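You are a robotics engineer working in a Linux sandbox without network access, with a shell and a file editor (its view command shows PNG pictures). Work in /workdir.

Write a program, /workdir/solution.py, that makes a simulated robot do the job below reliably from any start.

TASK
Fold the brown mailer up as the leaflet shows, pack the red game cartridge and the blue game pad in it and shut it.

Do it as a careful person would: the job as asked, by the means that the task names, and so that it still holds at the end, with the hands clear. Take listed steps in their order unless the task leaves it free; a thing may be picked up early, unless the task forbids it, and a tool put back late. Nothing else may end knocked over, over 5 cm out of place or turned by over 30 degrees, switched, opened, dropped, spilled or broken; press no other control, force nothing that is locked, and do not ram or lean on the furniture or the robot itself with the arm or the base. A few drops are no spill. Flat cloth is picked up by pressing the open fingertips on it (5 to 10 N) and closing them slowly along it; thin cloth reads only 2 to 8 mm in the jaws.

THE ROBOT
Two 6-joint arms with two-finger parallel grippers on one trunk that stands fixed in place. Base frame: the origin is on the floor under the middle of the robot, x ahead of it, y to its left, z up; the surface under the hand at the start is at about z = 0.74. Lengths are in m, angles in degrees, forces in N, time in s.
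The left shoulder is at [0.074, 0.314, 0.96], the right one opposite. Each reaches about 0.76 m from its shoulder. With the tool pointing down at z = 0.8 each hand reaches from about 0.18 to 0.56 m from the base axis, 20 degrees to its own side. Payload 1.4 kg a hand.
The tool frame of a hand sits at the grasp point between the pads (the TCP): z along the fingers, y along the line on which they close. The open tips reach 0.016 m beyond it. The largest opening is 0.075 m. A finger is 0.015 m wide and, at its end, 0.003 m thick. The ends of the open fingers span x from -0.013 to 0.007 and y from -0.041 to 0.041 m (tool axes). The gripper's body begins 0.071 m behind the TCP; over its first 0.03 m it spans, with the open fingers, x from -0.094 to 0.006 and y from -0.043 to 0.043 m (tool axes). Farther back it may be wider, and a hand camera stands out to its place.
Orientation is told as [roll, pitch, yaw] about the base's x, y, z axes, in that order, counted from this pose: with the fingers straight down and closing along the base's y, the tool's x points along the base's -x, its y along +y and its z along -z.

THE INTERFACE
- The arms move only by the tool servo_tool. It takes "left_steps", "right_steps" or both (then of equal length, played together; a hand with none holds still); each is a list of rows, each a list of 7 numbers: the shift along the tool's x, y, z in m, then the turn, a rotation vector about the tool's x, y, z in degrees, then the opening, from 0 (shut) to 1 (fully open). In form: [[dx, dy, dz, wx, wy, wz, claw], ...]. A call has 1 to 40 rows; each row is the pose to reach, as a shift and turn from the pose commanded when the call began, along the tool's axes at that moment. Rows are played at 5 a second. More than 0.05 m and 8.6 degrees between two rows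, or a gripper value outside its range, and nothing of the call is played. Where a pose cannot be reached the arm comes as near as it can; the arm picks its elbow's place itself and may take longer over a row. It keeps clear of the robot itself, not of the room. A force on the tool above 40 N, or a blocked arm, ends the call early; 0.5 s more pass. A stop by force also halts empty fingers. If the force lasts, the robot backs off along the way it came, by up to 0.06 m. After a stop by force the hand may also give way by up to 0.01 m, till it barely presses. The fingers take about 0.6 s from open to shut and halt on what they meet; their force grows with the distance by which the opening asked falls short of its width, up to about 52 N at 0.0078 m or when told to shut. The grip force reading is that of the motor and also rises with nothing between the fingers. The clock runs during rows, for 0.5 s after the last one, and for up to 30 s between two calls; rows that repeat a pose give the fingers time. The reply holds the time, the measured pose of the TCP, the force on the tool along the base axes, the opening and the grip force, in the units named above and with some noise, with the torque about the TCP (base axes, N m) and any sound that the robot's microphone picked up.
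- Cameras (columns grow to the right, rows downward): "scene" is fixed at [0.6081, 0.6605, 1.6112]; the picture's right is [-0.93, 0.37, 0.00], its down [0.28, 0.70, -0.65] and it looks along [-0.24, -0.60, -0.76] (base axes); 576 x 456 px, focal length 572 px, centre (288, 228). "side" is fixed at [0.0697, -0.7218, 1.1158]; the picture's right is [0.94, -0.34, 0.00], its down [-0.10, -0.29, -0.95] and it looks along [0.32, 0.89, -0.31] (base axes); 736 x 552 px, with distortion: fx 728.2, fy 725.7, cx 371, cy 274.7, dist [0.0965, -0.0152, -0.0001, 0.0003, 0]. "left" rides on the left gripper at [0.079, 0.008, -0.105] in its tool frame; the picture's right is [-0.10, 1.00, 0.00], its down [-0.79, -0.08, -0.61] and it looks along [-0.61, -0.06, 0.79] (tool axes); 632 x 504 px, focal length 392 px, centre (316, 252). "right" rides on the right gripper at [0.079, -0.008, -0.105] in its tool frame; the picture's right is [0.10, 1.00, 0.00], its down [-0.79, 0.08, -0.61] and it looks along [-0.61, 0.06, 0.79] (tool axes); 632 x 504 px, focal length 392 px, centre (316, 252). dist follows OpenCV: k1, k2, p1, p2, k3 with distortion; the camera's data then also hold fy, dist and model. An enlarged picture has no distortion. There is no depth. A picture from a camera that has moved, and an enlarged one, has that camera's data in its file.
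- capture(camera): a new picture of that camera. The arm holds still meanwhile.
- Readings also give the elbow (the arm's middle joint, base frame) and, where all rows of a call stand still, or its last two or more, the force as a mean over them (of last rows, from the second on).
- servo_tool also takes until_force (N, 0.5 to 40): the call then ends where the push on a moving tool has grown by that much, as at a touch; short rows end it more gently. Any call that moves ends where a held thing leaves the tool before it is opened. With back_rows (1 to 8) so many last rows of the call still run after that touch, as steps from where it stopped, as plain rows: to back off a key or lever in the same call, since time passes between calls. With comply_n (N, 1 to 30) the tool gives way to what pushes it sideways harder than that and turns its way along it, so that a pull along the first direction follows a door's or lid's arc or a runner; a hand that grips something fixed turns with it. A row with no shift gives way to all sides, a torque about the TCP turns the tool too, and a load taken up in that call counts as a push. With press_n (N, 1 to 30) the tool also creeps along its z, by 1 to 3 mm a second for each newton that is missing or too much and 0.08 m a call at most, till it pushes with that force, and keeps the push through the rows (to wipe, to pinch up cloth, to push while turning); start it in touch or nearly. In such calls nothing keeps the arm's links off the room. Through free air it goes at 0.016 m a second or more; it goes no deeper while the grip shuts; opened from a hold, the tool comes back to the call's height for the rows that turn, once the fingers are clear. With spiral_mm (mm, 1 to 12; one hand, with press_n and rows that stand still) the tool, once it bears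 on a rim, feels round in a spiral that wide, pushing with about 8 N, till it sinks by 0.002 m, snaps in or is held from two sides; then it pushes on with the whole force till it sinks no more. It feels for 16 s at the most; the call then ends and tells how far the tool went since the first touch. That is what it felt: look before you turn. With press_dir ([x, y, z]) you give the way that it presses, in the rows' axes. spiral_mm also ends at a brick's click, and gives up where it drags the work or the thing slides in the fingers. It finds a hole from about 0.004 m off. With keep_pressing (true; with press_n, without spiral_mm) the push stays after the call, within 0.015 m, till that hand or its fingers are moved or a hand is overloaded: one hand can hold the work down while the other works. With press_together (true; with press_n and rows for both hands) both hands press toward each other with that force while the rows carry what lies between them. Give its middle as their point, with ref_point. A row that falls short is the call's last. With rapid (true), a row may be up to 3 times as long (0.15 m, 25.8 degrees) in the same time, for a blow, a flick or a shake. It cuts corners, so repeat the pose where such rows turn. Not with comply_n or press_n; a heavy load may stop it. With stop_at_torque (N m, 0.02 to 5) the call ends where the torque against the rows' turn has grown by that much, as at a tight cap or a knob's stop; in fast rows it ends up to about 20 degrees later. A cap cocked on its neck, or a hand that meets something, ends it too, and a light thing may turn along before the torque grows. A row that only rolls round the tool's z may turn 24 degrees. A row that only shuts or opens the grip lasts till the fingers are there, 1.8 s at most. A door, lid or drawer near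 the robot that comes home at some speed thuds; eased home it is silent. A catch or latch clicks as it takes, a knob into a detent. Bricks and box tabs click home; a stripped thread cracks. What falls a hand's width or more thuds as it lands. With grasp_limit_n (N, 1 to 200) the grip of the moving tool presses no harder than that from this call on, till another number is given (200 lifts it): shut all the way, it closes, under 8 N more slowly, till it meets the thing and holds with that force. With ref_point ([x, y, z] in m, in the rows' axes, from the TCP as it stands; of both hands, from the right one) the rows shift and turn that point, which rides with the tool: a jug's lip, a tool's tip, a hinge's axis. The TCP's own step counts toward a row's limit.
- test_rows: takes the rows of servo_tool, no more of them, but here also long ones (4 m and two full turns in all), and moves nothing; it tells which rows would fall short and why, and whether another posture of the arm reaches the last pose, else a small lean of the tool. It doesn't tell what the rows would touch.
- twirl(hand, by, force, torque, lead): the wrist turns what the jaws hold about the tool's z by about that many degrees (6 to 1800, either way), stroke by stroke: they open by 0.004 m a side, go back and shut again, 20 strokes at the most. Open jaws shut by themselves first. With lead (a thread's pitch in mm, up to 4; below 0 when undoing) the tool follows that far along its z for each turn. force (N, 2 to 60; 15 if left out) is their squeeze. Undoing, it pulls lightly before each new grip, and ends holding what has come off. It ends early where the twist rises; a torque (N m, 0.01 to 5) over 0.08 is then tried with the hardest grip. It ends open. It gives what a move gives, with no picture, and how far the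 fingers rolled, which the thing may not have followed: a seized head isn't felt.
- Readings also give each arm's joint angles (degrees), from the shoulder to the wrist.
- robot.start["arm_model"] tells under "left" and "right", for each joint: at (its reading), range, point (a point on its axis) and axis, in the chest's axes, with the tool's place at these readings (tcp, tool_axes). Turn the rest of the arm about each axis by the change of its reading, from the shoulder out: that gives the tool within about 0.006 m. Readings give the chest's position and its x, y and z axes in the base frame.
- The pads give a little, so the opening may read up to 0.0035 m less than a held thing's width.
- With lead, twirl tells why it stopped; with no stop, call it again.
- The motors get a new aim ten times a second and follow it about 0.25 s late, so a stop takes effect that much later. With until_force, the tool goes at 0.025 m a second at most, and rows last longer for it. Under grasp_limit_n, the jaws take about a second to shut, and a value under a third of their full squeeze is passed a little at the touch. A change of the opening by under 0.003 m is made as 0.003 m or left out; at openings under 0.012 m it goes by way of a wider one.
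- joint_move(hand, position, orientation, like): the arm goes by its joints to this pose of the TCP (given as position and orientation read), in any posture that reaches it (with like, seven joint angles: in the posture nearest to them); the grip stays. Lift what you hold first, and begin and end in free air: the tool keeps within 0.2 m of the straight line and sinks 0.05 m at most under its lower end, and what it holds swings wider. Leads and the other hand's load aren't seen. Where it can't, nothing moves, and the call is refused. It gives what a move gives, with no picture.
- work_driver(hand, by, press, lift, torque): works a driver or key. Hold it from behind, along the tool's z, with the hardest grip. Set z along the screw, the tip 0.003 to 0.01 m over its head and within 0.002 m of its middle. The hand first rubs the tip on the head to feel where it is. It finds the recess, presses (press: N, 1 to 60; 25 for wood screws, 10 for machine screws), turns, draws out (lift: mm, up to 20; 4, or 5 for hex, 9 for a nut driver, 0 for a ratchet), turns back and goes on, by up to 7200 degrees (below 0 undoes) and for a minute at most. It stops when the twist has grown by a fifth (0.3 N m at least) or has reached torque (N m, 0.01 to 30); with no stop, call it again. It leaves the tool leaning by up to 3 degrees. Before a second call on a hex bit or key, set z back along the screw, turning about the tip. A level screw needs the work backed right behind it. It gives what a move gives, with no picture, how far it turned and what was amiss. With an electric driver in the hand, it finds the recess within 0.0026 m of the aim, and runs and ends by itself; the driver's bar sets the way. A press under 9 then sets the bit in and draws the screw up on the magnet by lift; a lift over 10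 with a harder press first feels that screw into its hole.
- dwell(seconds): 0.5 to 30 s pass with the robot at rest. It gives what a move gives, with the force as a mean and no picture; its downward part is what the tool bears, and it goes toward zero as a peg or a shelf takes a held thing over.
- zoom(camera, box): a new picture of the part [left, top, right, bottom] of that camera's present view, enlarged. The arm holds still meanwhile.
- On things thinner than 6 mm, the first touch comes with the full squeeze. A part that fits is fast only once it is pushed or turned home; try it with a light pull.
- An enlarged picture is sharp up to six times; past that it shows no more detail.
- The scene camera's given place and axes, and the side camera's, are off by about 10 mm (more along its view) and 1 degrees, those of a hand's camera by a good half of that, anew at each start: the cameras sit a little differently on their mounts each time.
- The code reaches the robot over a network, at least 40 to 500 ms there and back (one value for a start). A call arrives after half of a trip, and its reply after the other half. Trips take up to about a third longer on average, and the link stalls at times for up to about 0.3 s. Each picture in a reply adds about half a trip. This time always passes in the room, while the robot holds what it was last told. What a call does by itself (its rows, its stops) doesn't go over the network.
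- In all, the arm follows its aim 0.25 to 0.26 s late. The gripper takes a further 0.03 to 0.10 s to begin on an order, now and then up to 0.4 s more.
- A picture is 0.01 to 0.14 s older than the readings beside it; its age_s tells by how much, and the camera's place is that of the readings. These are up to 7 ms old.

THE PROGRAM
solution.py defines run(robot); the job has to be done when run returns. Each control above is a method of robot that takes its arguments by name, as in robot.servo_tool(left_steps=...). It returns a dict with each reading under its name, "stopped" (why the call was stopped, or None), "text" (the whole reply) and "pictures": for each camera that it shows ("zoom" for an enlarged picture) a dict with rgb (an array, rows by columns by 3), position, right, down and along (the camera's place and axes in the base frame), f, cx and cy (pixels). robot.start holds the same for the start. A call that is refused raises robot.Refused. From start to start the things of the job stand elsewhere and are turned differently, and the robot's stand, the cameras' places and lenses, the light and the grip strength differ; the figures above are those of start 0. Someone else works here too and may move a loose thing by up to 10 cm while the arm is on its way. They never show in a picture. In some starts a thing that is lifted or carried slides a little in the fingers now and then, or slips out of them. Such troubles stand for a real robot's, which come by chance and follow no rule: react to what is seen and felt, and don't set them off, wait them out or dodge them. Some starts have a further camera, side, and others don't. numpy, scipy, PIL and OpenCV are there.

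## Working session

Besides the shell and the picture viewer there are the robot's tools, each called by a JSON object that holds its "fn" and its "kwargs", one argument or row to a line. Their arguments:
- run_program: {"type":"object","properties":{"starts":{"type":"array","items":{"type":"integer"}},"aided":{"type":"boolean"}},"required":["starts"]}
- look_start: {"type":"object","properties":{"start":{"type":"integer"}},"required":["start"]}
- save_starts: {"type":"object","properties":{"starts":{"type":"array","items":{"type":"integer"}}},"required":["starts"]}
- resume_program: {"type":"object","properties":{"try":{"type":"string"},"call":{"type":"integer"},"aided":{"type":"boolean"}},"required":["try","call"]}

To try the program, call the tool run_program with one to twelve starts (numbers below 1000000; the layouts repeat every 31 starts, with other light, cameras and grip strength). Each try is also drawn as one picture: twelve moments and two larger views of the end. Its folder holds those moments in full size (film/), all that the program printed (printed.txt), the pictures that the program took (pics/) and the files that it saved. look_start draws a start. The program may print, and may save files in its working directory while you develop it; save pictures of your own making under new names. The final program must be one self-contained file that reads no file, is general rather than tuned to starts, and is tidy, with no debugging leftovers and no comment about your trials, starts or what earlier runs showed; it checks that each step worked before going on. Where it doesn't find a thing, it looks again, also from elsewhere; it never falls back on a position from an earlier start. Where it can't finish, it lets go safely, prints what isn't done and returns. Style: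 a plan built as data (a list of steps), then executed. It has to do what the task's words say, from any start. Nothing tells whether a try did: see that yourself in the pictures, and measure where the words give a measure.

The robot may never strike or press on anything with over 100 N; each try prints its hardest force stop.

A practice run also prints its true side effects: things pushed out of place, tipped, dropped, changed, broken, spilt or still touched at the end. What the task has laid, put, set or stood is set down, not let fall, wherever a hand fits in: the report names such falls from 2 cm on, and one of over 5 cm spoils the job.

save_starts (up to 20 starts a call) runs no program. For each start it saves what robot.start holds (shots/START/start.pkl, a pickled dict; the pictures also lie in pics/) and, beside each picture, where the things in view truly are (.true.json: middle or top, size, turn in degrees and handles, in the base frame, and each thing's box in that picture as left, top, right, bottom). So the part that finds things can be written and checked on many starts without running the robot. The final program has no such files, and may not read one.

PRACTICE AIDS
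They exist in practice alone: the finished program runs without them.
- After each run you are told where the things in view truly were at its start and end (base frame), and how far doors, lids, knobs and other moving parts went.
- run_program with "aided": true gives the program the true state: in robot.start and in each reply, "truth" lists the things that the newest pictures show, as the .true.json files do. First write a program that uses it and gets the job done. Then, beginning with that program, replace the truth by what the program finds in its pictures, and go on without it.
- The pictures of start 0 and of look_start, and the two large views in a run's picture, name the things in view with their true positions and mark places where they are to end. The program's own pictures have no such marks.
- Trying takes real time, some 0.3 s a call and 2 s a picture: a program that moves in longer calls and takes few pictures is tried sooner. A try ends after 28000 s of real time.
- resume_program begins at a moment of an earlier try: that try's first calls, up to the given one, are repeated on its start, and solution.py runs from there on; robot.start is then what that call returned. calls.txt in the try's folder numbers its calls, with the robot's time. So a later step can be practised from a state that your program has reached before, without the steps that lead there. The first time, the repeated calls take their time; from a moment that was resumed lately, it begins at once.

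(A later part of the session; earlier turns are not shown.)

View /workdir/runs/055_start37/film.png

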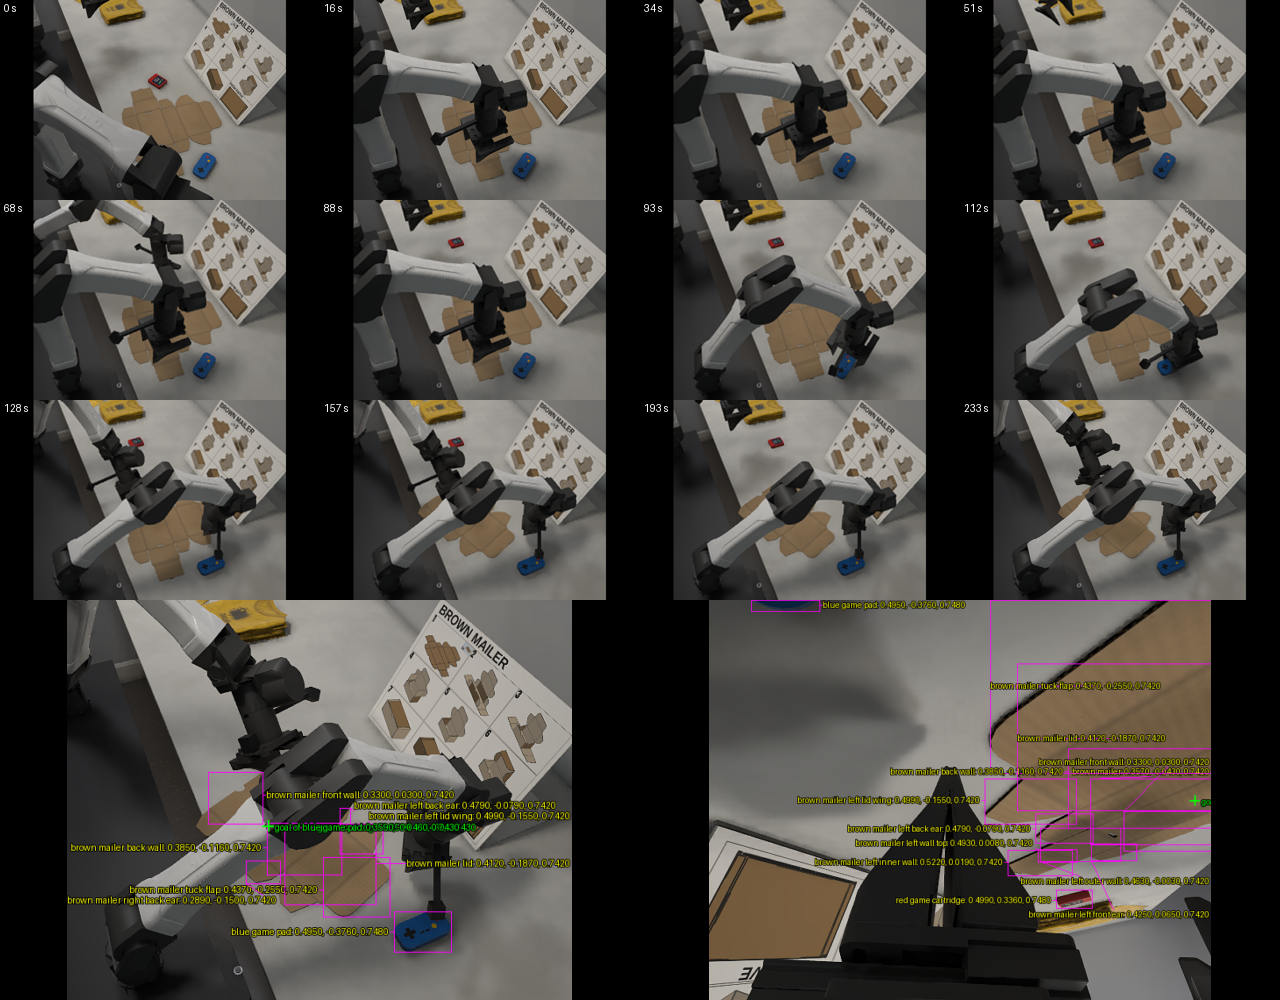

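```bash
cd /workdir; ls; wc -l src/*; cat src/a_geom.py src/e_hands.py
```

```text
__pycache__
dev
pics
run.sh
runs
shots
solution.py
src
start0
   129 src/a_geom.py
   112 src/b_model.py
   247 src/c_see.py
   198 src/d_belief.py
   234 src/e_hands.py
   286 src/f_job.py
   414 src/g_fold.py
   128 src/h_pack.py
    90 src/i_shut.py
   107 src/j_plan.py
    16 src/z_run.py
  1961 total
import re
from collections import namedtuple
from itertools import permutations
from operator import methodcaller as call

import cv2
import numpy as np
from scipy.optimize import least_squares
from scipy.sparse.csgraph import dijkstra
from scipy.spatial.transform import Rotation

# ---------------------------------------------------------------- geometry (mm, degrees)

TABLE = 740.0
HANDS = ("left", "right")
OTHER = {"left": "right", "right": "left"}
SIDE = {"left": 1, "right": -1}


def shift(x=0.0, y=0.0, z=0.0):
    m = np.eye(4)
    m[:3, 3] = x, y, z
    return m


def spin(axis, angle):
    """Turn about the x, y or z axis (0, 1, 2)."""
    m = np.eye(4)
    i, j = (axis + 1) % 3, (axis + 2) % 3
    m[i, i] = m[j, j] = cos(angle)
    m[j, i] = sin(angle)
    m[i, j] = -m[j, i]
    return m


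def sin(angle):
    return np.sin(np.radians(angle))


def cos(angle):
    return np.cos(np.radians(angle))


def atan2(y, x):
    return np.degrees(np.arctan2(y, x))


def wrap(angle):
    return (angle + 180) % 360 - 180


def motion(v):
    """Pose from a shift and a rotation vector."""
    m = shift(*v[:3])
    m[:3, :3] = cv2.Rodrigues(np.radians(np.asarray(v[3:6], float)))[0]
    return m


def twist(m):
    """Shift and rotation vector of a pose."""
    return np.r_[m[:3, 3], Rotation.from_matrix(m[:3, :3]).as_rotvec(degrees=True)]


def inverse(m):
    n = np.eye(4)
    n[:3, :3] = m[:3, :3].T
    n[:3, 3] = -m[:3, 3] @ m[:3, :3]
    return n


def place(m, points):
    return np.asarray(points, float) @ m[:3, :3].T + m[:3, 3]


def between(a, b, part):
    return a @ motion(twist(inverse(a) @ b) * part)


def unit(v):
    return v / (np.linalg.norm(v, axis=-1, keepdims=True) + 1e-12)


def norm(v):
    return np.linalg.norm(v, axis=-1)


# ---------------------------------------------------------------- the arms

LINKS = [((0, 0, 0), 2), ((20, 0, 0), 1), ((0, 0, 264), 1), ((245, 0, 60), 1), ((74, 0, 0), 2), ((0, 0, 0), 0)]
FLANGE = shift(166.3, 0, -44.1) @ spin(1, 90)
JOINT_LOW = np.array([-148, -88, -88, -88, -88, -118])
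JOINT_HIGH = np.array([148, 118, 85, 88, 88, 118])
DOWN = spin(1, 180)


def arm_base(hand):
    return shift(60, 300 * SIDE[hand], 960)


def arm_frames(hand, q):
    """Frames of the six joints and of the tool."""
    frames = [arm_base(hand)]
    for (offset, axis), angle in zip(LINKS, q):
        frames.append(frames[-1] @ shift(*offset) @ spin(axis, angle))
    return frames[1:] + [frames[-1] @ FLANGE]


def joints_for(hand, tool):
    """Joint angles for a tool pose, and the room left to the nearest limit (below 0: out of reach)."""
    wrist = inverse(arm_base(hand)) @ tool @ inverse(FLANGE)
    x, y, z = wrist[:3, 3]
    q1 = atan2(y, x)
    rest = spin(2, -q1) @ wrist
    q5 = atan2(rest[1, 0], np.hypot(rest[0, 0], rest[2, 0]))
    pitch = wrap(atan2(-rest[2, 0], rest[0, 0]) - 90) + 90
    roll = spin(2, -q5) @ spin(1, -pitch) @ rest
    r, h = np.hypot(x, y) - 20 - 74 * cos(pitch), z + 74 * sin(pitch)
    upper, fore, span = 264.0, np.hypot(245, 60), np.hypot(r, h)
    lift, bend = np.degrees(np.arccos(np.clip([(upper ** 2 + span ** 2 - fore ** 2) / (2 * upper * span),
                                               (span ** 2 - upper ** 2 - fore ** 2) / (2 * upper * fore)], -1, 1)))
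    q2, q3 = atan2(r, h) - lift, bend - atan2(245, 60)
    q = np.array([q1, q2, q3, pitch - q2 - q3, q5, atan2(roll[2, 1], roll[1, 1])])
    return q, min((q - JOINT_LOW).min(), (JOINT_HIGH - q).min(), upper + fore - span)


def read_pose(reply, hand):
    m = shift(*np.multiply(reply[hand + "_position"], 1000))
    m[:3, :3] = Rotation.from_euler("xyz", reply[hand + "_orientation"], degrees=True).as_matrix()
    return m @ DOWN
from d_belief import *

# ---------------------------------------------------------------- moving the hands

OPEN = 75.0
TIP = 16.0
# A finger in slices: place along the tool's z, how far it reaches along -x, and its thickness.
FINGER = [(14.5, -6, 3), (8, -12, 4), (0, -20, 5.5), (-10, -29, 7), (-22, -40, 12), (-36, -62, 17), (-50, -97, 22)]


STIFFNESS = np.radians([80, 80, 80, 10, 10, 10]) * 1000

# A point of a hand's path: its pose, its opening (None: as before) and the force that its tips are to exert there.
Stop = namedtuple("Stop", "pose grip push", defaults=(None, (0, 0, 0)))


class Trouble(Exception):
    """A step cannot be done."""


def tip_levers(hand, q):
    """For each joint, the torque that balances a unit force of the tips along x, y and z."""
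    frames = arm_frames(hand, q)
    tips = place(frames[-1], (0, 0, TIP))
    return np.array([np.cross(f[:3, axis], tips - f[:3, 3]) for f, (_, axis) in zip(frames, LINKS)])


def pushing(hand, command, force):
    """The command at which the soft joints hold the tips at this place against a force."""
    q = joints_for(hand, command)[0]
    return arm_frames(hand, q + tip_levers(hand, q) @ force * (1 / STIFFNESS + JOINT_SAG / 1000))[-1]


def _hand_balls():
    finger = [(x, t / 2, z, t / 2) for z, far, t in FINGER
              for x in np.linspace(6 - t / 2, far + t / 2, 2 + int(-far / 16))]
    body = [(x, y, -74, 13) for x in np.linspace(-86, -6, 5) for y in (-31, -15.5, 0, 15.5, 31)]
    body += [(-46, 0, z, 31) for z in (-112, -140, -166)]
    body += [(x, 0, -125, 12) for x in (0, 25, 50)] + [(85, 0, -120, 20)]
    return np.array(finger), np.array(body, float)


FINGER_BALLS, BODY_BALLS = _hand_balls()


def robot_balls(hand, tool, opening):
    """Balls (x, y, z, radius) that stand for a hand and its arm."""
    finger = FINGER_BALLS + (0, opening / 2, 0, 0)
    balls = np.vstack([finger, finger * (1, -1, 1, 1), BODY_BALLS])
    balls[:, :3] = place(tool, balls[:, :3])
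    frames = arm_frames(hand, joints_for(hand, tool)[0])
    elbow, wrist = place(frames[2], (0, 0, 60)), frames[3][:3, 3]
    arm = np.c_[np.vstack([np.linspace(elbow, wrist, 6), frames[4][:3, 3]]), (40, 40, 42, 46, 54, 60, 56)]
    return np.vstack([balls, arm])


def hand_mask(picture, mount, opening):
    """The part of its camera's picture that a hand covers."""
    slices = [[(x, opening / 2 + y, z) for x in (6, far) for y in (0, t)] for z, far, t in [(TIP, -6, 3), *FINGER]]
    parts = [np.array(a + b) * (1, side, 1) for a, b in zip(slices, slices[1:]) for side in (1, -1)]
    mask = np.zeros(picture["rgb"].shape[:2], np.uint8)
    for part in parts + [[(x, y, z) for x in (-5, -98) for y in (-45, 45) for z in (-58, -85)]]:
        cv2.fillConvexPoly(mask, cv2.convexHull(np.int32(pixels(picture, place(inverse(mount), part)))), 1)
    return grown(mask, 6)


def stand_gap(balls):
    """Least distance of balls from the robot's stand, a beam with a post under each shoulder."""
    x, y, z, radius = balls.T
    beam = np.hypot(np.maximum(x - 170, 0), np.maximum(z - 870, 0))
    post = np.hypot(np.maximum(np.hypot(x - 60, abs(y) - 300) - 60, 0), np.maximum(z - 1020, 0))
    return (np.minimum(beam, post) - radius).min()


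def _panel_sides():
    sides = np.tile([0, 0, 1e3], (len(PANELS), 16, 1))
    for i, (*_, outline) in enumerate(PANELS.values()):
        hull = cv2.convexHull(np.float32(outline))[:, 0]
        out = unit(np.roll(hull, -1, 0) - hull)[:, ::-1] * (1, -1)
        sides[i, :len(hull)] = np.c_[out, (out * hull).sum(1)]
    return sides


PANEL_SIDES = _panel_sides()


def panel_gaps(balls, panels):
    """Least distance of balls from each of the panels, which are given by their poses."""
    local = np.einsum("pji,pnj->pni", panels[:, :3, :3], balls[None, :, :3] - panels[:, None, :3, 3])
    beside = (np.einsum("pni,pki->pnk", local[..., :2], PANEL_SIDES[..., :2]) - PANEL_SIDES[:, None, :, 2]).max(2)
    return (np.hypot(np.maximum(beside, 0), local[..., 2]) - np.minimum(balls[:, 3], 42) - CARD / 2).min(1)


def ball_gap(a, b):
    return (norm(a[:, None, :3] - b[None, :, :3]) - a[:, None, 3] - b[None, :, 3]).min()


class Hands:
    """Moves the hands to true poses: the errors that the belief knows of are taken out of each command."""

    def __init__(self, robot, belief):
        self.robot, self.belief, self.reply, self.clicks = robot, belief, robot.start, 0
        self.sent = {hand: read_pose(self.reply, hand) for hand in HANDS}
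        self.grip = {hand: min(self.opening(hand), OPEN) for hand in HANDS}
        self.limit = dict.fromkeys(HANDS, 200)

    def opening(self, hand):
        return self.reply[hand + "_opening"] * 1000

    def reading(self, hand):
        return read_pose(self.reply, hand)

    def pose(self, hand):
        return self.belief.true_tool(hand, self.reading(hand))

    def bearing(self, hand):
        """The true pose of a hand that pushes on something, and the force of its tips."""
        q = joints_for(hand, self.reading(hand))[0]
        torques = (joints_for(hand, self.sent[hand])[0] - q) * STIFFNESS
        trust = 1 / np.array([4, 4, 4, 1, 1, 1])
        force = np.linalg.lstsq(tip_levers(hand, q) * trust[:, None], torques * trust, rcond=None)[0]
        return self.belief.true_tool(hand, arm_frames(hand, q - torques * JOINT_SAG / 1000)[-1]), force

    def aim(self, hand):
        return self.belief.true_tool(hand, self.sent[hand])

    def balls(self, hand):
        return robot_balls(hand, self.pose(hand), self.opening(hand))

    def room(self, hand, pose):
        """How far a pose is from the arm's limits and from the robot's stand."""
        return min(self.belief.command_for(hand, pose)[1], stand_gap(robot_balls(hand, pose, 50)))

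    def _commands(self, hand, stops):
        """The commanded pose and opening for each of the stops; a stop is a pose or a Stop."""
        commands, grip = [], self.grip[hand]
        for stop in stops:
            pose, opening, push = stop if isinstance(stop, Stop) else Stop(stop)
            grip = grip if opening is None else opening
            command, room = self.belief.command_for(hand, pose)
            command = pushing(hand, command, push)
            if min(room, joints_for(hand, command)[1]) < 0:
                raise Trouble(f"the {hand} hand cannot reach {np.round(pose[:3, 3])}")
            commands.append((command, grip))
        return commands

    def _rows(self, hand, commands, pace):
        """The way through commands in short steps."""
        rows, last, grip = [], self.sent[hand], self.grip[hand]
        for command, opening in commands:
            way = twist(inverse(last) @ command)
            count = int(max(norm(way[:3]) / pace, norm(way[3:]) / min(7.5, pace / 2), abs(opening - grip) / (2.5 * pace))) + 1
            rows += [(between(last, command, k / count), grip + (opening - grip) * k / count) for k in range(1, count + 1)]
            last, grip = command, opening
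        return rows

    def move(self, paths, pace=12.0, rest=1, **options):
        """Play paths for one hand or both; pace is in mm a row. Card that slips from the fingers does not end them."""
        commands = {hand: self._commands(hand, stops) for hand, stops in paths.items()}
        for _ in range(4):
            commands = self._play({hand: self._rows(hand, way, pace) for hand, way in commands.items()}, rest, options)
            if not commands:
                return
        raise Trouble("the fingers keep losing their hold")

    def _play(self, rows, rest, options):
        """Send rows to the robot. Gives what is left of them, for both hands, if the fingers lost hold of something."""
        count = max(map(len, rows.values())) + rest
        rows = {hand: (r + r[-1:] * count)[:count] for hand, r in rows.items()}
        for first in range(0, count, 40):
            steps = {hand + "_steps": [[*(twist(inverse(self.sent[hand]) @ command) / (1e3, 1e3, 1e3, 1, 1, 1)).tolist(),
                                        float(np.clip(grip / OPEN, 0, 1))] for command, grip in r[first:first + 40]]
                     for hand, r in rows.items()}
            self.hear(self.robot.servo_tool(**steps, **options))
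            stopped = self.reply["stopped"]
            if stopped:
                done = min(first + int((re.findall(r"row (\d+)", stopped) or [1])[0]), count) - 1
                left = {hand: rows[hand][done:] if hand in rows else [(self.sent[hand], self.grip[hand])] for hand in HANDS}
                self.sent = {hand: self.reading(hand) for hand in HANDS}
                self.grip = {hand: left[hand][0][1] for hand in HANDS}
                if "left the tool" not in stopped:
                    raise Trouble(stopped.split(";")[0])
                return left
            for hand, r in rows.items():
                self.sent[hand], self.grip[hand] = r[first:first + 40][-1]
            astray = [hand for hand in rows if hand + " hand out of reach" in self.reply["text"]
                      and norm((self._motor_aim(hand) - self.sent[hand])[:3, 3]) > 20]
            for hand in astray:
                self.sent[hand] = self._motor_aim(hand)
            if astray:
                raise Trouble(f"the {astray[0]} arm was in its own way")
        return None

    def hear(self, reply):
        self.reply = reply
        self.clicks += "click" in reply["text"]

    def wait(self, seconds):
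        self.hear(self.robot.dwell(seconds=seconds))

    def _motor_aim(self, hand):
        """The command that the motors really follow, told by their torques; the robot may have cut a move short."""
        q = joints_for(hand, self.reading(hand))[0]
        frames = arm_frames(hand, q)
        force, torque = np.array(self.reply[hand + "_contact_force"]), np.array(self.reply[hand + "_ft_torque"]) * 1000
        torques = [(np.cross((frames[-1] - f)[:3, 3], force) + torque) @ f[:3, axis] for f, (_, axis) in zip(frames, LINKS)]
        return arm_frames(hand, q - torques / STIFFNESS)[-1]

    def go(self, hand, *stops, limit=200, **options):
        """Move one hand; limit is the most that its fingers may squeeze."""
        if limit != self.limit[hand]:
            options["grasp_limit_n"] = self.limit[hand] = limit
        self.move({hand: stops}, **options)

    def set_grip(self, hand, opening, **options):
        self.go(hand, Stop(self.aim(hand), opening), **{"pace": 30, "rest": 3, **options})

    def settle(self, hand, pose, within=1.0, tries=3, most=25.0):
        """Lead the command past the pose until the soft arm has really got there."""
        for _ in range(tries):
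            now, aim = self.pose(hand), self.aim(hand)
            if norm(pose[:3, 3] - now[:3, 3]) < within and norm(twist(inverse(now) @ pose)[3:]) < within:
                return
            lead = aim[:3, 3] - now[:3, 3]
            aim[:3, :3] = pose[:3, :3] @ now[:3, :3].T @ aim[:3, :3]
            aim[:3, 3] = pose[:3, 3] + lead * min(1, most / (norm(lead) + 1e-6))
            self.go(hand, aim)

    def lead(self, hand, pose):
        """The shift and turn by which the command runs ahead of a pose that the hand has got to."""
        return self.aim(hand) @ inverse(pose)

    def snap(self, camera):
        return self.robot.capture(camera=camera)["pictures"][camera]
```

```bash
cd /workdir; cat src/f_job.py src/j_plan.py src/z_run.py
```

```text
from e_hands import *

# ---------------------------------------------------------------- the job

ALONG_PANEL = np.array([[0, 0, -1, 0], [1, 0, 0, 0], [0, -1, 0, 0], [0, 0, 0, 1.0]])


def upright(spot, yaw=0.0, lean=0.0, toward=0.0):
    """Tool with its tips at a spot, fingers down, its body leaning toward a compass direction."""
    return shift(*spot) @ spin(2, toward) @ spin(1, lean) @ spin(2, yaw - toward) @ DOWN @ shift(z=-TIP)


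def standing_by(hand):
    return upright((300, 330 * SIDE[hand], TABLE + 170))


def beside(crease, x, z, slope, camera, pitch=0.0, opening=0.0):
    """Tool with its outer fingertip at (x, z) of a crease's frame and its fingers rising from there at a slope.

    The camera is on the +y or -y side of that frame, and pitch leans the hand toward the camera."""
    return (crease @ shift(x, 0, z) @ spin(1, -slope) @ ALONG_PANEL @ spin(2, 90 - 90 * camera)
            @ spin(1, -pitch) @ shift(0, -camera * opening / 2, -TIP))


def pointing(tips, back, camera):
    """Tool with its tips at a spot, its body in one direction from there and its camera about in another."""
    z = -unit(np.asarray(back, float))
    y = unit(np.cross(z, camera))
    pose = shift(*tips)
    pose[:3, :3] = np.c_[np.cross(y, z), y, z]
    return pose @ shift(z=-TIP)


def polar(radius, angle, outside=0.0):
    """A point of a panel that is folded by an angle, or that far outside of it, in the crease's frame."""
    return radius * cos(angle) + outside * sin(angle), radius * sin(angle) - outside * cos(angle)


class Shifted(Exception):
    """The mailer is not where the step took it to be."""


class Job:
    def __init__(self, robot):
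        self.robot, self.casts, self.edge = robot, {}, 165.0
        self.hold, self.worker = None, "left"
        start = robot.start
        self.belief = Belief({hand: fit_mount(start["pictures"][hand], hand, start[hand + "_opening"] * 1000)[0]
                              for hand in HANDS})
        self.hands = Hands(robot, self.belief)

    # ------------------------------------------------------------ places

    def panels(self, **changed):
        angles = [changed.get(crease, self.belief.angle(crease)) for crease in CREASES]
        return self.belief.mailer() @ panel_frames(angles)

    def crease(self, name, along=0.0, **changed):
        """Frame on a crease: x out along the unfolded panel, z to the inside; along is a place on the flat blank."""
        parent, (x, y), axis, _ = PANELS[name]
        origin = (along, y) if axis[0] else (x, along)
        return self.panels(**changed)[PANEL[parent]] @ shift(*origin) @ spin(2, atan2(axis[0], -axis[1]))

    def spot(self, x, y, z=0.0):
        return place(self.belief.mailer(), (x, y, z))

    def heading(self):
        return self.belief.x[2]

    @staticmethod
    def near_side(crease):
        """Which side of a crease's frame is toward the robot."""
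        return -np.sign(crease[0, 1])

    def gap(self, hand, pose, opening, other=None, panels=None):
        """How far a hand at this pose keeps from the table, the leaflet behind it, the mailer and the other arm."""
        balls = robot_balls(hand, pose, opening)
        other = self.hands.balls(OTHER[hand]) if other is None else other
        x, y, z, radius = (balls - (self.edge + 385, 0, TABLE, 0)).T
        return min((z - radius).min() - 8, (np.maximum(0.3 * z - x, abs(y) - 330) - radius).min(), ball_gap(balls, other) - 25,
                   panel_gaps(balls, self.panels() if panels is None else panels).min())

    # ------------------------------------------------------------ travelling

    def travel(self, hand, goal, opening=None):
        """Through free air to a pose, after the other hand has made way if it is free."""
        other = OTHER[hand]
        if not (self.hold and self.hold.hand == other):
            passing = [robot_balls(hand, pose, OPEN) for pose in self._leg(hand, self.hands.aim(hand), goal)]
            if ball_gap(np.vstack(passing), self.hands.balls(other)) < 70:
                self.go_round(other, standing_by(other))
        self.go_round(hand, goal, opening)

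    def go_round(self, hand, goal, opening=None):
        """Through free air to a pose, by the shortest way that keeps clear."""
        ends = [Stop(self.hands.aim(hand), self.hands.grip[hand]), Stop(goal, self.hands.grip[hand] if opening is None else opening)]
        other, panels = self.hands.balls(OTHER[hand]), self.panels()
        end_gaps = [self.gap(hand, pose, grip, other, panels) for pose, grip, _ in ends]
        end_room = min(1, *(self.hands.room(hand, end.pose) for end in ends))

        def spare(pose, grip, _):
            need = min(18, *(gap + 0.25 * norm(pose[:3, 3] - end.pose[:3, 3]) for gap, end in zip(end_gaps, ends)))
            return self.gap(hand, pose, grip, other, panels) - need if self.hands.room(hand, pose) >= end_room else -99

        nodes = ends + [Stop(way, grip) for pose, grip, _ in ends for far in (30, 80) for way in (pose @ shift(z=-far), shift(z=far) @ pose)]
        for count, slack in ((0, 2), (40, 2), (120, 10)):
            nodes = nodes[:10] + [node for node in self._waypoints(hand, ends, count) if spare(*node) > -slack]
            path = self._route(hand, nodes, lambda stop: spare(*stop) > -slack)
            if path:
                self.hands.go(hand, *path, pace=35)
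                return
        raise Trouble(f"no free way for the {hand} hand")

    @staticmethod
    def _waypoints(hand, ends, count):
        """Poses scattered over the room between and above two ends."""
        chance = np.random.default_rng(0)
        for _ in range(count):
            part = chance.uniform()
            pose = arm_frames(hand, sum(w * joints_for(hand, end.pose)[0] for w, end in zip((1 - part, part), ends)))[-1]
            spot = ends[0].pose[:3, 3] * (1 - part) + ends[1].pose[:3, 3] * part + chance.uniform((-130, -110, 10), (60, 110, 190))
            pose = spin(2, joints_for(hand, pose)[0][0]) @ spin(1, chance.uniform(-45, 5)) @ spin(2, -joints_for(hand, pose)[0][0]) @ pose
            pose[:3, 3] = spot
            yield Stop(pose, ends[1].grip)

    def _route(self, hand, nodes, clear):
        """The shortest clear chain of legs from the first node to the second."""
        cost = np.array([[25 + norm(twist(inverse(a.pose) @ b.pose) * (1, 1, 1, 2, 2, 2)) for b in nodes] for a in nodes])
        legs = {}
        for _ in range(150):
            length, before = dijkstra(cost, indices=0, return_predecessors=True)
            if np.isinf(length[1]):
                break
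            chain = [1]
            while chain[0]:
                chain.insert(0, before[chain[0]])
            for a, b in zip(chain, chain[1:]):
                if (a, b) not in legs:
                    poses = self._leg(hand, nodes[a].pose, nodes[b].pose)
                    legs[a, b] = list(map(Stop, poses, np.linspace(nodes[a].grip, nodes[b].grip, len(poses) + 1)[1:]))
                    if not all(map(clear, legs[a, b][::-1])):
                        cost[a, b] = np.inf
                        break
            else:
                return [stop for leg in zip(chain, chain[1:]) for stop in legs[leg]]
        return None

    @staticmethod
    def _leg(hand, a, b):
        """Poses from a to b: the tips on a straight line, the hand turning as its joints would."""
        (qa, _), (qb, _) = joints_for(hand, a), joints_for(hand, b)
        count = int(np.ceil(max(norm(b[:3, 3] - a[:3, 3]) / 25, norm(twist(inverse(a) @ b)[3:]) / 6) - 1e-3))
        poses = []
        for part in np.arange(1, count + 1) / max(count, 1):
            pose = arm_frames(hand, qa + (qb - qa) * part)[-1]
            pose[:3, 3] = a[:3, 3] + (b[:3, 3] - a[:3, 3]) * part
            poses.append(pose)
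        return poses[:-1] + [b]

    def stand_by(self, hand):
        if norm(twist(inverse(self.hands.aim(hand)) @ standing_by(hand))) > 25:
            self.travel(hand, standing_by(hand))

    # ------------------------------------------------------------ looking

    def camera(self, hand, pose=None):
        return (self.hands.pose(hand) if pose is None else pose) @ self.belief.mounts[hand]

    def view(self, camera):
        picture, hands = self.hands.snap(camera), self.hands
        if camera in HANDS:
            pose = self.camera(camera)
            arms = (ball_mask(picture, pose, hands.balls(OTHER[camera]), 8)
                    | hand_mask(picture, self.belief.mounts[camera], hands.opening(camera)))
        else:
            pose = camera_pose(picture)
            arms = ball_mask(picture, pose, np.vstack([hands.balls(hand) for hand in HANDS]), 8)
        return View(picture, pose, self.casts.setdefault(camera, colour_cast(picture)), arms)

    def glance(self, hand, doubtful=()):
        """Take a picture from where the hand is and fit the mailer to it."""
        return self.belief.see(self.view(hand), hand, self.hands.reading(hand), doubtful)

    def viewpoints(self, hand, target, distances=(220, 280)):
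        """Poses of the tool from which its camera has a target in the free, upper part of its picture."""
        toward_base = atan2(*(arm_base(hand)[:3, 3] - target)[1::-1])
        to_tool = spin(0, -13) @ inverse(self.belief.mounts[hand])
        for distance in distances:
            for rise, count in ((80, 6), (60, 10), (42, 12), (25, 12)):
                for bearing in toward_base + np.arange(count) * 360 / count:
                    for roll in (0, 50, -50):
                        pose = (shift(*target) @ spin(2, bearing) @ spin(1, -rise) @ shift(distance) @ spin(1, -90)
                                @ spin(2, -90 + roll) @ to_tool)
                        if self.hands.room(hand, pose) > 6:
                            yield pose

    def overlook(self, hand, target, distance=340):
        """A view of a place from as steeply above it as the arm can get."""
        for pose in self.viewpoints(hand, np.array(target), (distance,)):
            if self.gap(hand, pose, OPEN, robot_balls(OTHER[hand], standing_by(OTHER[hand]), OPEN)) > 25:
                self.travel(hand, pose, OPEN)
                break
        return self.view(hand)

    def overviews(self, hands, spots):
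        """Views of the table, one after the other: by the scene camera, and by the hands at spots on their side."""
        yield self.view("scene")
        for hand in hands:
            for x, y in spots:
                yield self.overlook(hand, (x, y * SIDE[hand], TABLE))
            self.stand_by(hand)
            yield self.view("scene")

    def find_mailer(self, hand):
        """Search the table for the mailer, and make sure of it with a hand's camera."""
        self.stand_by(OTHER[hand])
        self.stand_by(hand)
        for view in self.overviews([hand, OTHER[hand]], ((420, 0), (420, 160), (560, 60))):
            pose = view.find_mailer(panel_frames(self.belief.x[ANGLES]), range(0, 360, 20))
            if pose is not None:
                known = self.belief.x[:3].copy()
                self.belief.put(pose, 20, 3)
                self.take_viewpoint(hand, (), ())
                if (self.glance(hand) or 0) > FITS:
                    return
                self.belief.put(known, 20, 3)
        raise Trouble("the mailer is nowhere to be seen")

    def take_viewpoint(self, hand, creases, unlike):
        """Go where the named creases, or else the mailer's place, show best; not near the places of earlier pictures."""
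        wanted = [crease_index(crease) for crease in creases] or [0, 1, 2]
        panels, other = self.panels(), self.hands.balls(OTHER[hand])
        target = np.mean([place(panels[PANEL[name]], CORNERS[PANEL[name]].mean(0)) for name in creases or ["base"]], 0)
        lens, now, best = self.robot.start["pictures"][hand], self.hands.aim(hand), []
        own = hand_mask(lens, self.belief.mounts[hand], OPEN)
        for pose in self.viewpoints(hand, target):
            camera = self.camera(hand, pose)
            if self.gap(hand, pose, OPEN, other, panels) > 25 and all(norm(camera[:3, 3] - spot) > 90 for spot in unlike):
                effort = norm(joints_for(hand, pose)[0] - joints_for(hand, now)[0]) / 400
                best.append((self.belief.worth(lens, camera, own | ball_mask(lens, camera, other, 8), wanted) - effort, pose))
        if not best:
            raise Trouble("there is no place to look from")
        self.travel(hand, max(best, key=lambda view: view[0])[1], OPEN)

    def look(self, hand, creases=(), unlike=()):
        """Look at the mailer until a picture fits, doubting more each time. Gives the place of the camera."""
        unlike = list(unlike)
        for attempt in range(4):
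            if attempt == 2 and not self.hold:
                self.find_mailer(hand)
            elif attempt:
                self.belief.jostle(12, 5, 4)
            self.take_viewpoint(hand, creases, unlike)
            unlike.append(self.camera(hand)[:3, 3])
            if (self.glance(hand, creases if attempt < 3 else CREASES) or 0) > FITS:
                return unlike[-1]
        raise Trouble("the mailer does not look as it should")

    def check(self, wanted):
        """Make sure that creases are folded to within their ranges; a doubtful picture calls for another."""
        hand, places, failed = OTHER[self.hold.hand] if self.hold else self.worker, [], False
        for _ in range(3):
            places.append(self.look(hand, list(wanted), places))
            wrong = [name for name, (least, most) in wanted.items() if not least <= self.belief.angle(name) <= most]
            if wrong and failed:
                break
            if not wrong and all(self.belief.doubt(name) < 2.4 for name in wanted):
                return
            failed = bool(wrong)
        if wrong:
            raise Trouble(f"the {wrong[0]} stands at {self.belief.angle(wrong[0]):.0f} degrees")

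    def survey(self):
        """Find the table's edge and the mailer, and learn the errors of both arms from it."""
        edges = []
        for hand in HANDS:
            self.stand_by(hand)
        for hand in HANDS:
            self.travel(hand, upright((250, 210 * SIDE[hand], TABLE + 220)), OPEN)
            edges.append(self.view(hand).table_edge())
        self.edge = max(edges)
        self.find_mailer("left")
        self.look("left", unlike=[self.camera("left")[:3, 3]])
        self.stand_by("left")
        self.look("right", unlike=[self.look("right")])
        self.stand_by("right")
from i_shut import *

# ---------------------------------------------------------------- the plan

# A step holds the mailer with one hand (or not), works on it, and checks what came of it.
Step = namedtuple("Step", "name hold work check")


def folded(**ranges):
    return call("check", {name.replace("_", " "): angles for name, angles in ranges.items()})


ON_LID = call("press_flat", "flap", x=-15, y=135, yaw=300, lean=24, toward=296, opening=50, force=17)
ON_BASE = call("press_flat", "front", x=-35, y=24, yaw=60, lean=28, toward=60, opening=50, force=17)
ON_MIDDLE = call("press_flat", "back", x=30, y=0, yaw=0, lean=15, toward=270, opening=0, force=10)
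BY_FRONT = call("hold_wall", "left", "front", along=62, radius=36, pitch=38)
BY_BACK = call("hold_wall", "left", "back", along=71, radius=48, pitch=-47)
BY_RIGHT_SIDE = call("hold_side", "right")
BY_FRONT_WITH = {hand: call("hold_wall", hand, "front", along=42, radius=40, pitch=28) for hand in HANDS}
BEHIND = call("back_up", "right")
EAR, WING = (70, 110), (82, 125)

PLAN = [
    Step("find the mailer", None, call("survey"), None),
    Step("clear the cartridge away", None, call("clear_away", CARTRIDGE), None),
    Step("clear the pad away", None, call("clear_away", PAD), None),
    Step("lay the blank across", None, call("lay_across"), None),
    Step("lift the flap's edge", ON_LID, call("fold_flat", "flap", along=0, reach=FLAP, peak=55, seconds=0.5), folded(flap=(20, 60))),
    Step("raise the front wall", ON_BASE, call("fold_flat", "front", along=-35, reach=58, peak=112, seconds=3), folded(front=(48, 100))),
    Step("bend the front wall upright", None, call("bend_front"),
         folded(front=(83, 100), left_front_ear=(-45, 45), right_front_ear=(-45, 45))),
    Step("raise the back wall", ON_MIDDLE, call("raise_back"), folded(back=(38, 95))),
    Step("turn the mailer to the robot", None, call("turn_to_robot"), None),
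    Step("bend the back wall upright", None, call("bend_back", "left"), folded(back=(66, 95))),
    Step("fold the right front ear in", BY_FRONT, call("fold_ear", "right", "front"), folded(right_front_ear=EAR)),
    Step("fold the right back ear in", BY_BACK, call("fold_ear", "right", "back"), folded(right_back_ear=EAR)),
    Step("fold the right side", BY_BACK, call("fold_side", "right"), call("check_side", "right")),
    Step("fold the left front ear in", BY_RIGHT_SIDE, call("fold_ear", "left", "front"), folded(left_front_ear=EAR)),
    Step("fold the left back ear in", BY_RIGHT_SIDE, call("fold_ear", "left", "back"), folded(left_back_ear=EAR)),
    Step("fold the left side", BY_RIGHT_SIDE, call("fold_side", "left"), call("check_side", "left")),
    Step("pack the cartridge", None, call("pack", CARTRIDGE), call("check_packed", CARTRIDGE)),
    Step("pack the pad", None, call("pack", PAD), call("check_packed", PAD)),
    Step("fold the right wing in", BY_FRONT_WITH["left"], call("fold_wing", "right"), folded(right_wing=WING)),
    Step("fold the left wing in", BY_FRONT_WITH["right"], call("fold_wing", "left"), folded(left_wing=WING)),
    Step("bend the flap in", None, call("bend_flap", "left"), folded(flap=(45, 95), lid=(-15, 30))),
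    Step("shut the lid", BEHIND, call("shut_lid", "left"), folded(lid=(82, 100))),
]


class Worker(Shutter):
    """Carries steps out, and tries again where they fail."""
    holding, patience = None, 4

    def carry_out(self, step):
        failures, self.leeway = 0, 2.0
        while True:
            try:
                if not (failures and self.is_done(step)):
                    self.attempt(step)
                return
            except Shifted:
                self.leeway *= 1.5
            except (Trouble, self.robot.Refused) as trouble:
                failures += 1
                print(f"{step.name}: {trouble}")
                if failures == self.patience:
                    raise
                self.withdraw()

    def attempt(self, step):
        if step.hold is not self.holding or not self.hold:
            if self.hold:
                self.stand_by(OTHER[self.hold.hand])
            self.let_go()
            self.bring_home()
            self.holding = step.hold
            if step.hold:
                step.hold(self)
                self.belief.jostle(2, 1)
        step.work(self)
        if step.check:
            step.check(self)

    def is_done(self, step):
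        """Whether a step that failed has had its effect all the same."""
        try:
            if step.check:
                step.check(self)
            return bool(step.check)
        except Trouble:
            return False

    def withdraw(self):
        """Let go of everything and bring both hands clear."""
        hands = self.hands
        if self.carried:
            hand, self.carried = self.carried.hand, None
            if hands.opening(hand) > 30:
                hands.go(hand, shift(z=TABLE + TIP + 4 - hands.pose(hand)[2, 3]) @ hands.pose(hand), pace=6)
            hands.set_grip(hand, min(hands.opening(hand) + 8, OPEN), pace=6)
        for hand in sorted(HANDS, key=lambda hand: bool(self.hold) and hand == self.hold.hand):
            if self.hold and hand == self.hold.hand:
                self.let_go()
            elif hands.opening(hand) > hands.grip[hand] + 1.5:
                hands.set_grip(hand, min(hands.opening(hand) + 15, OPEN))
            self.stand_by(hand)
        self.belief.jostle(5, 3, 3)
from j_plan import *

def run(robot):
    worker, done = Worker(robot), 0
    try:
        for step in PLAN:
            worker.carry_out(step)
            done += 1
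    except (Trouble, robot.Refused):
        print("Not done:", "; ".join(step.name for step in PLAN[done:]))
    try:
        worker.withdraw()
    except (Trouble, robot.Refused) as trouble:
        print("The hands could not be brought clear:", trouble)
    if done == len(PLAN):
        print("The mailer is folded, packed and shut.")
```

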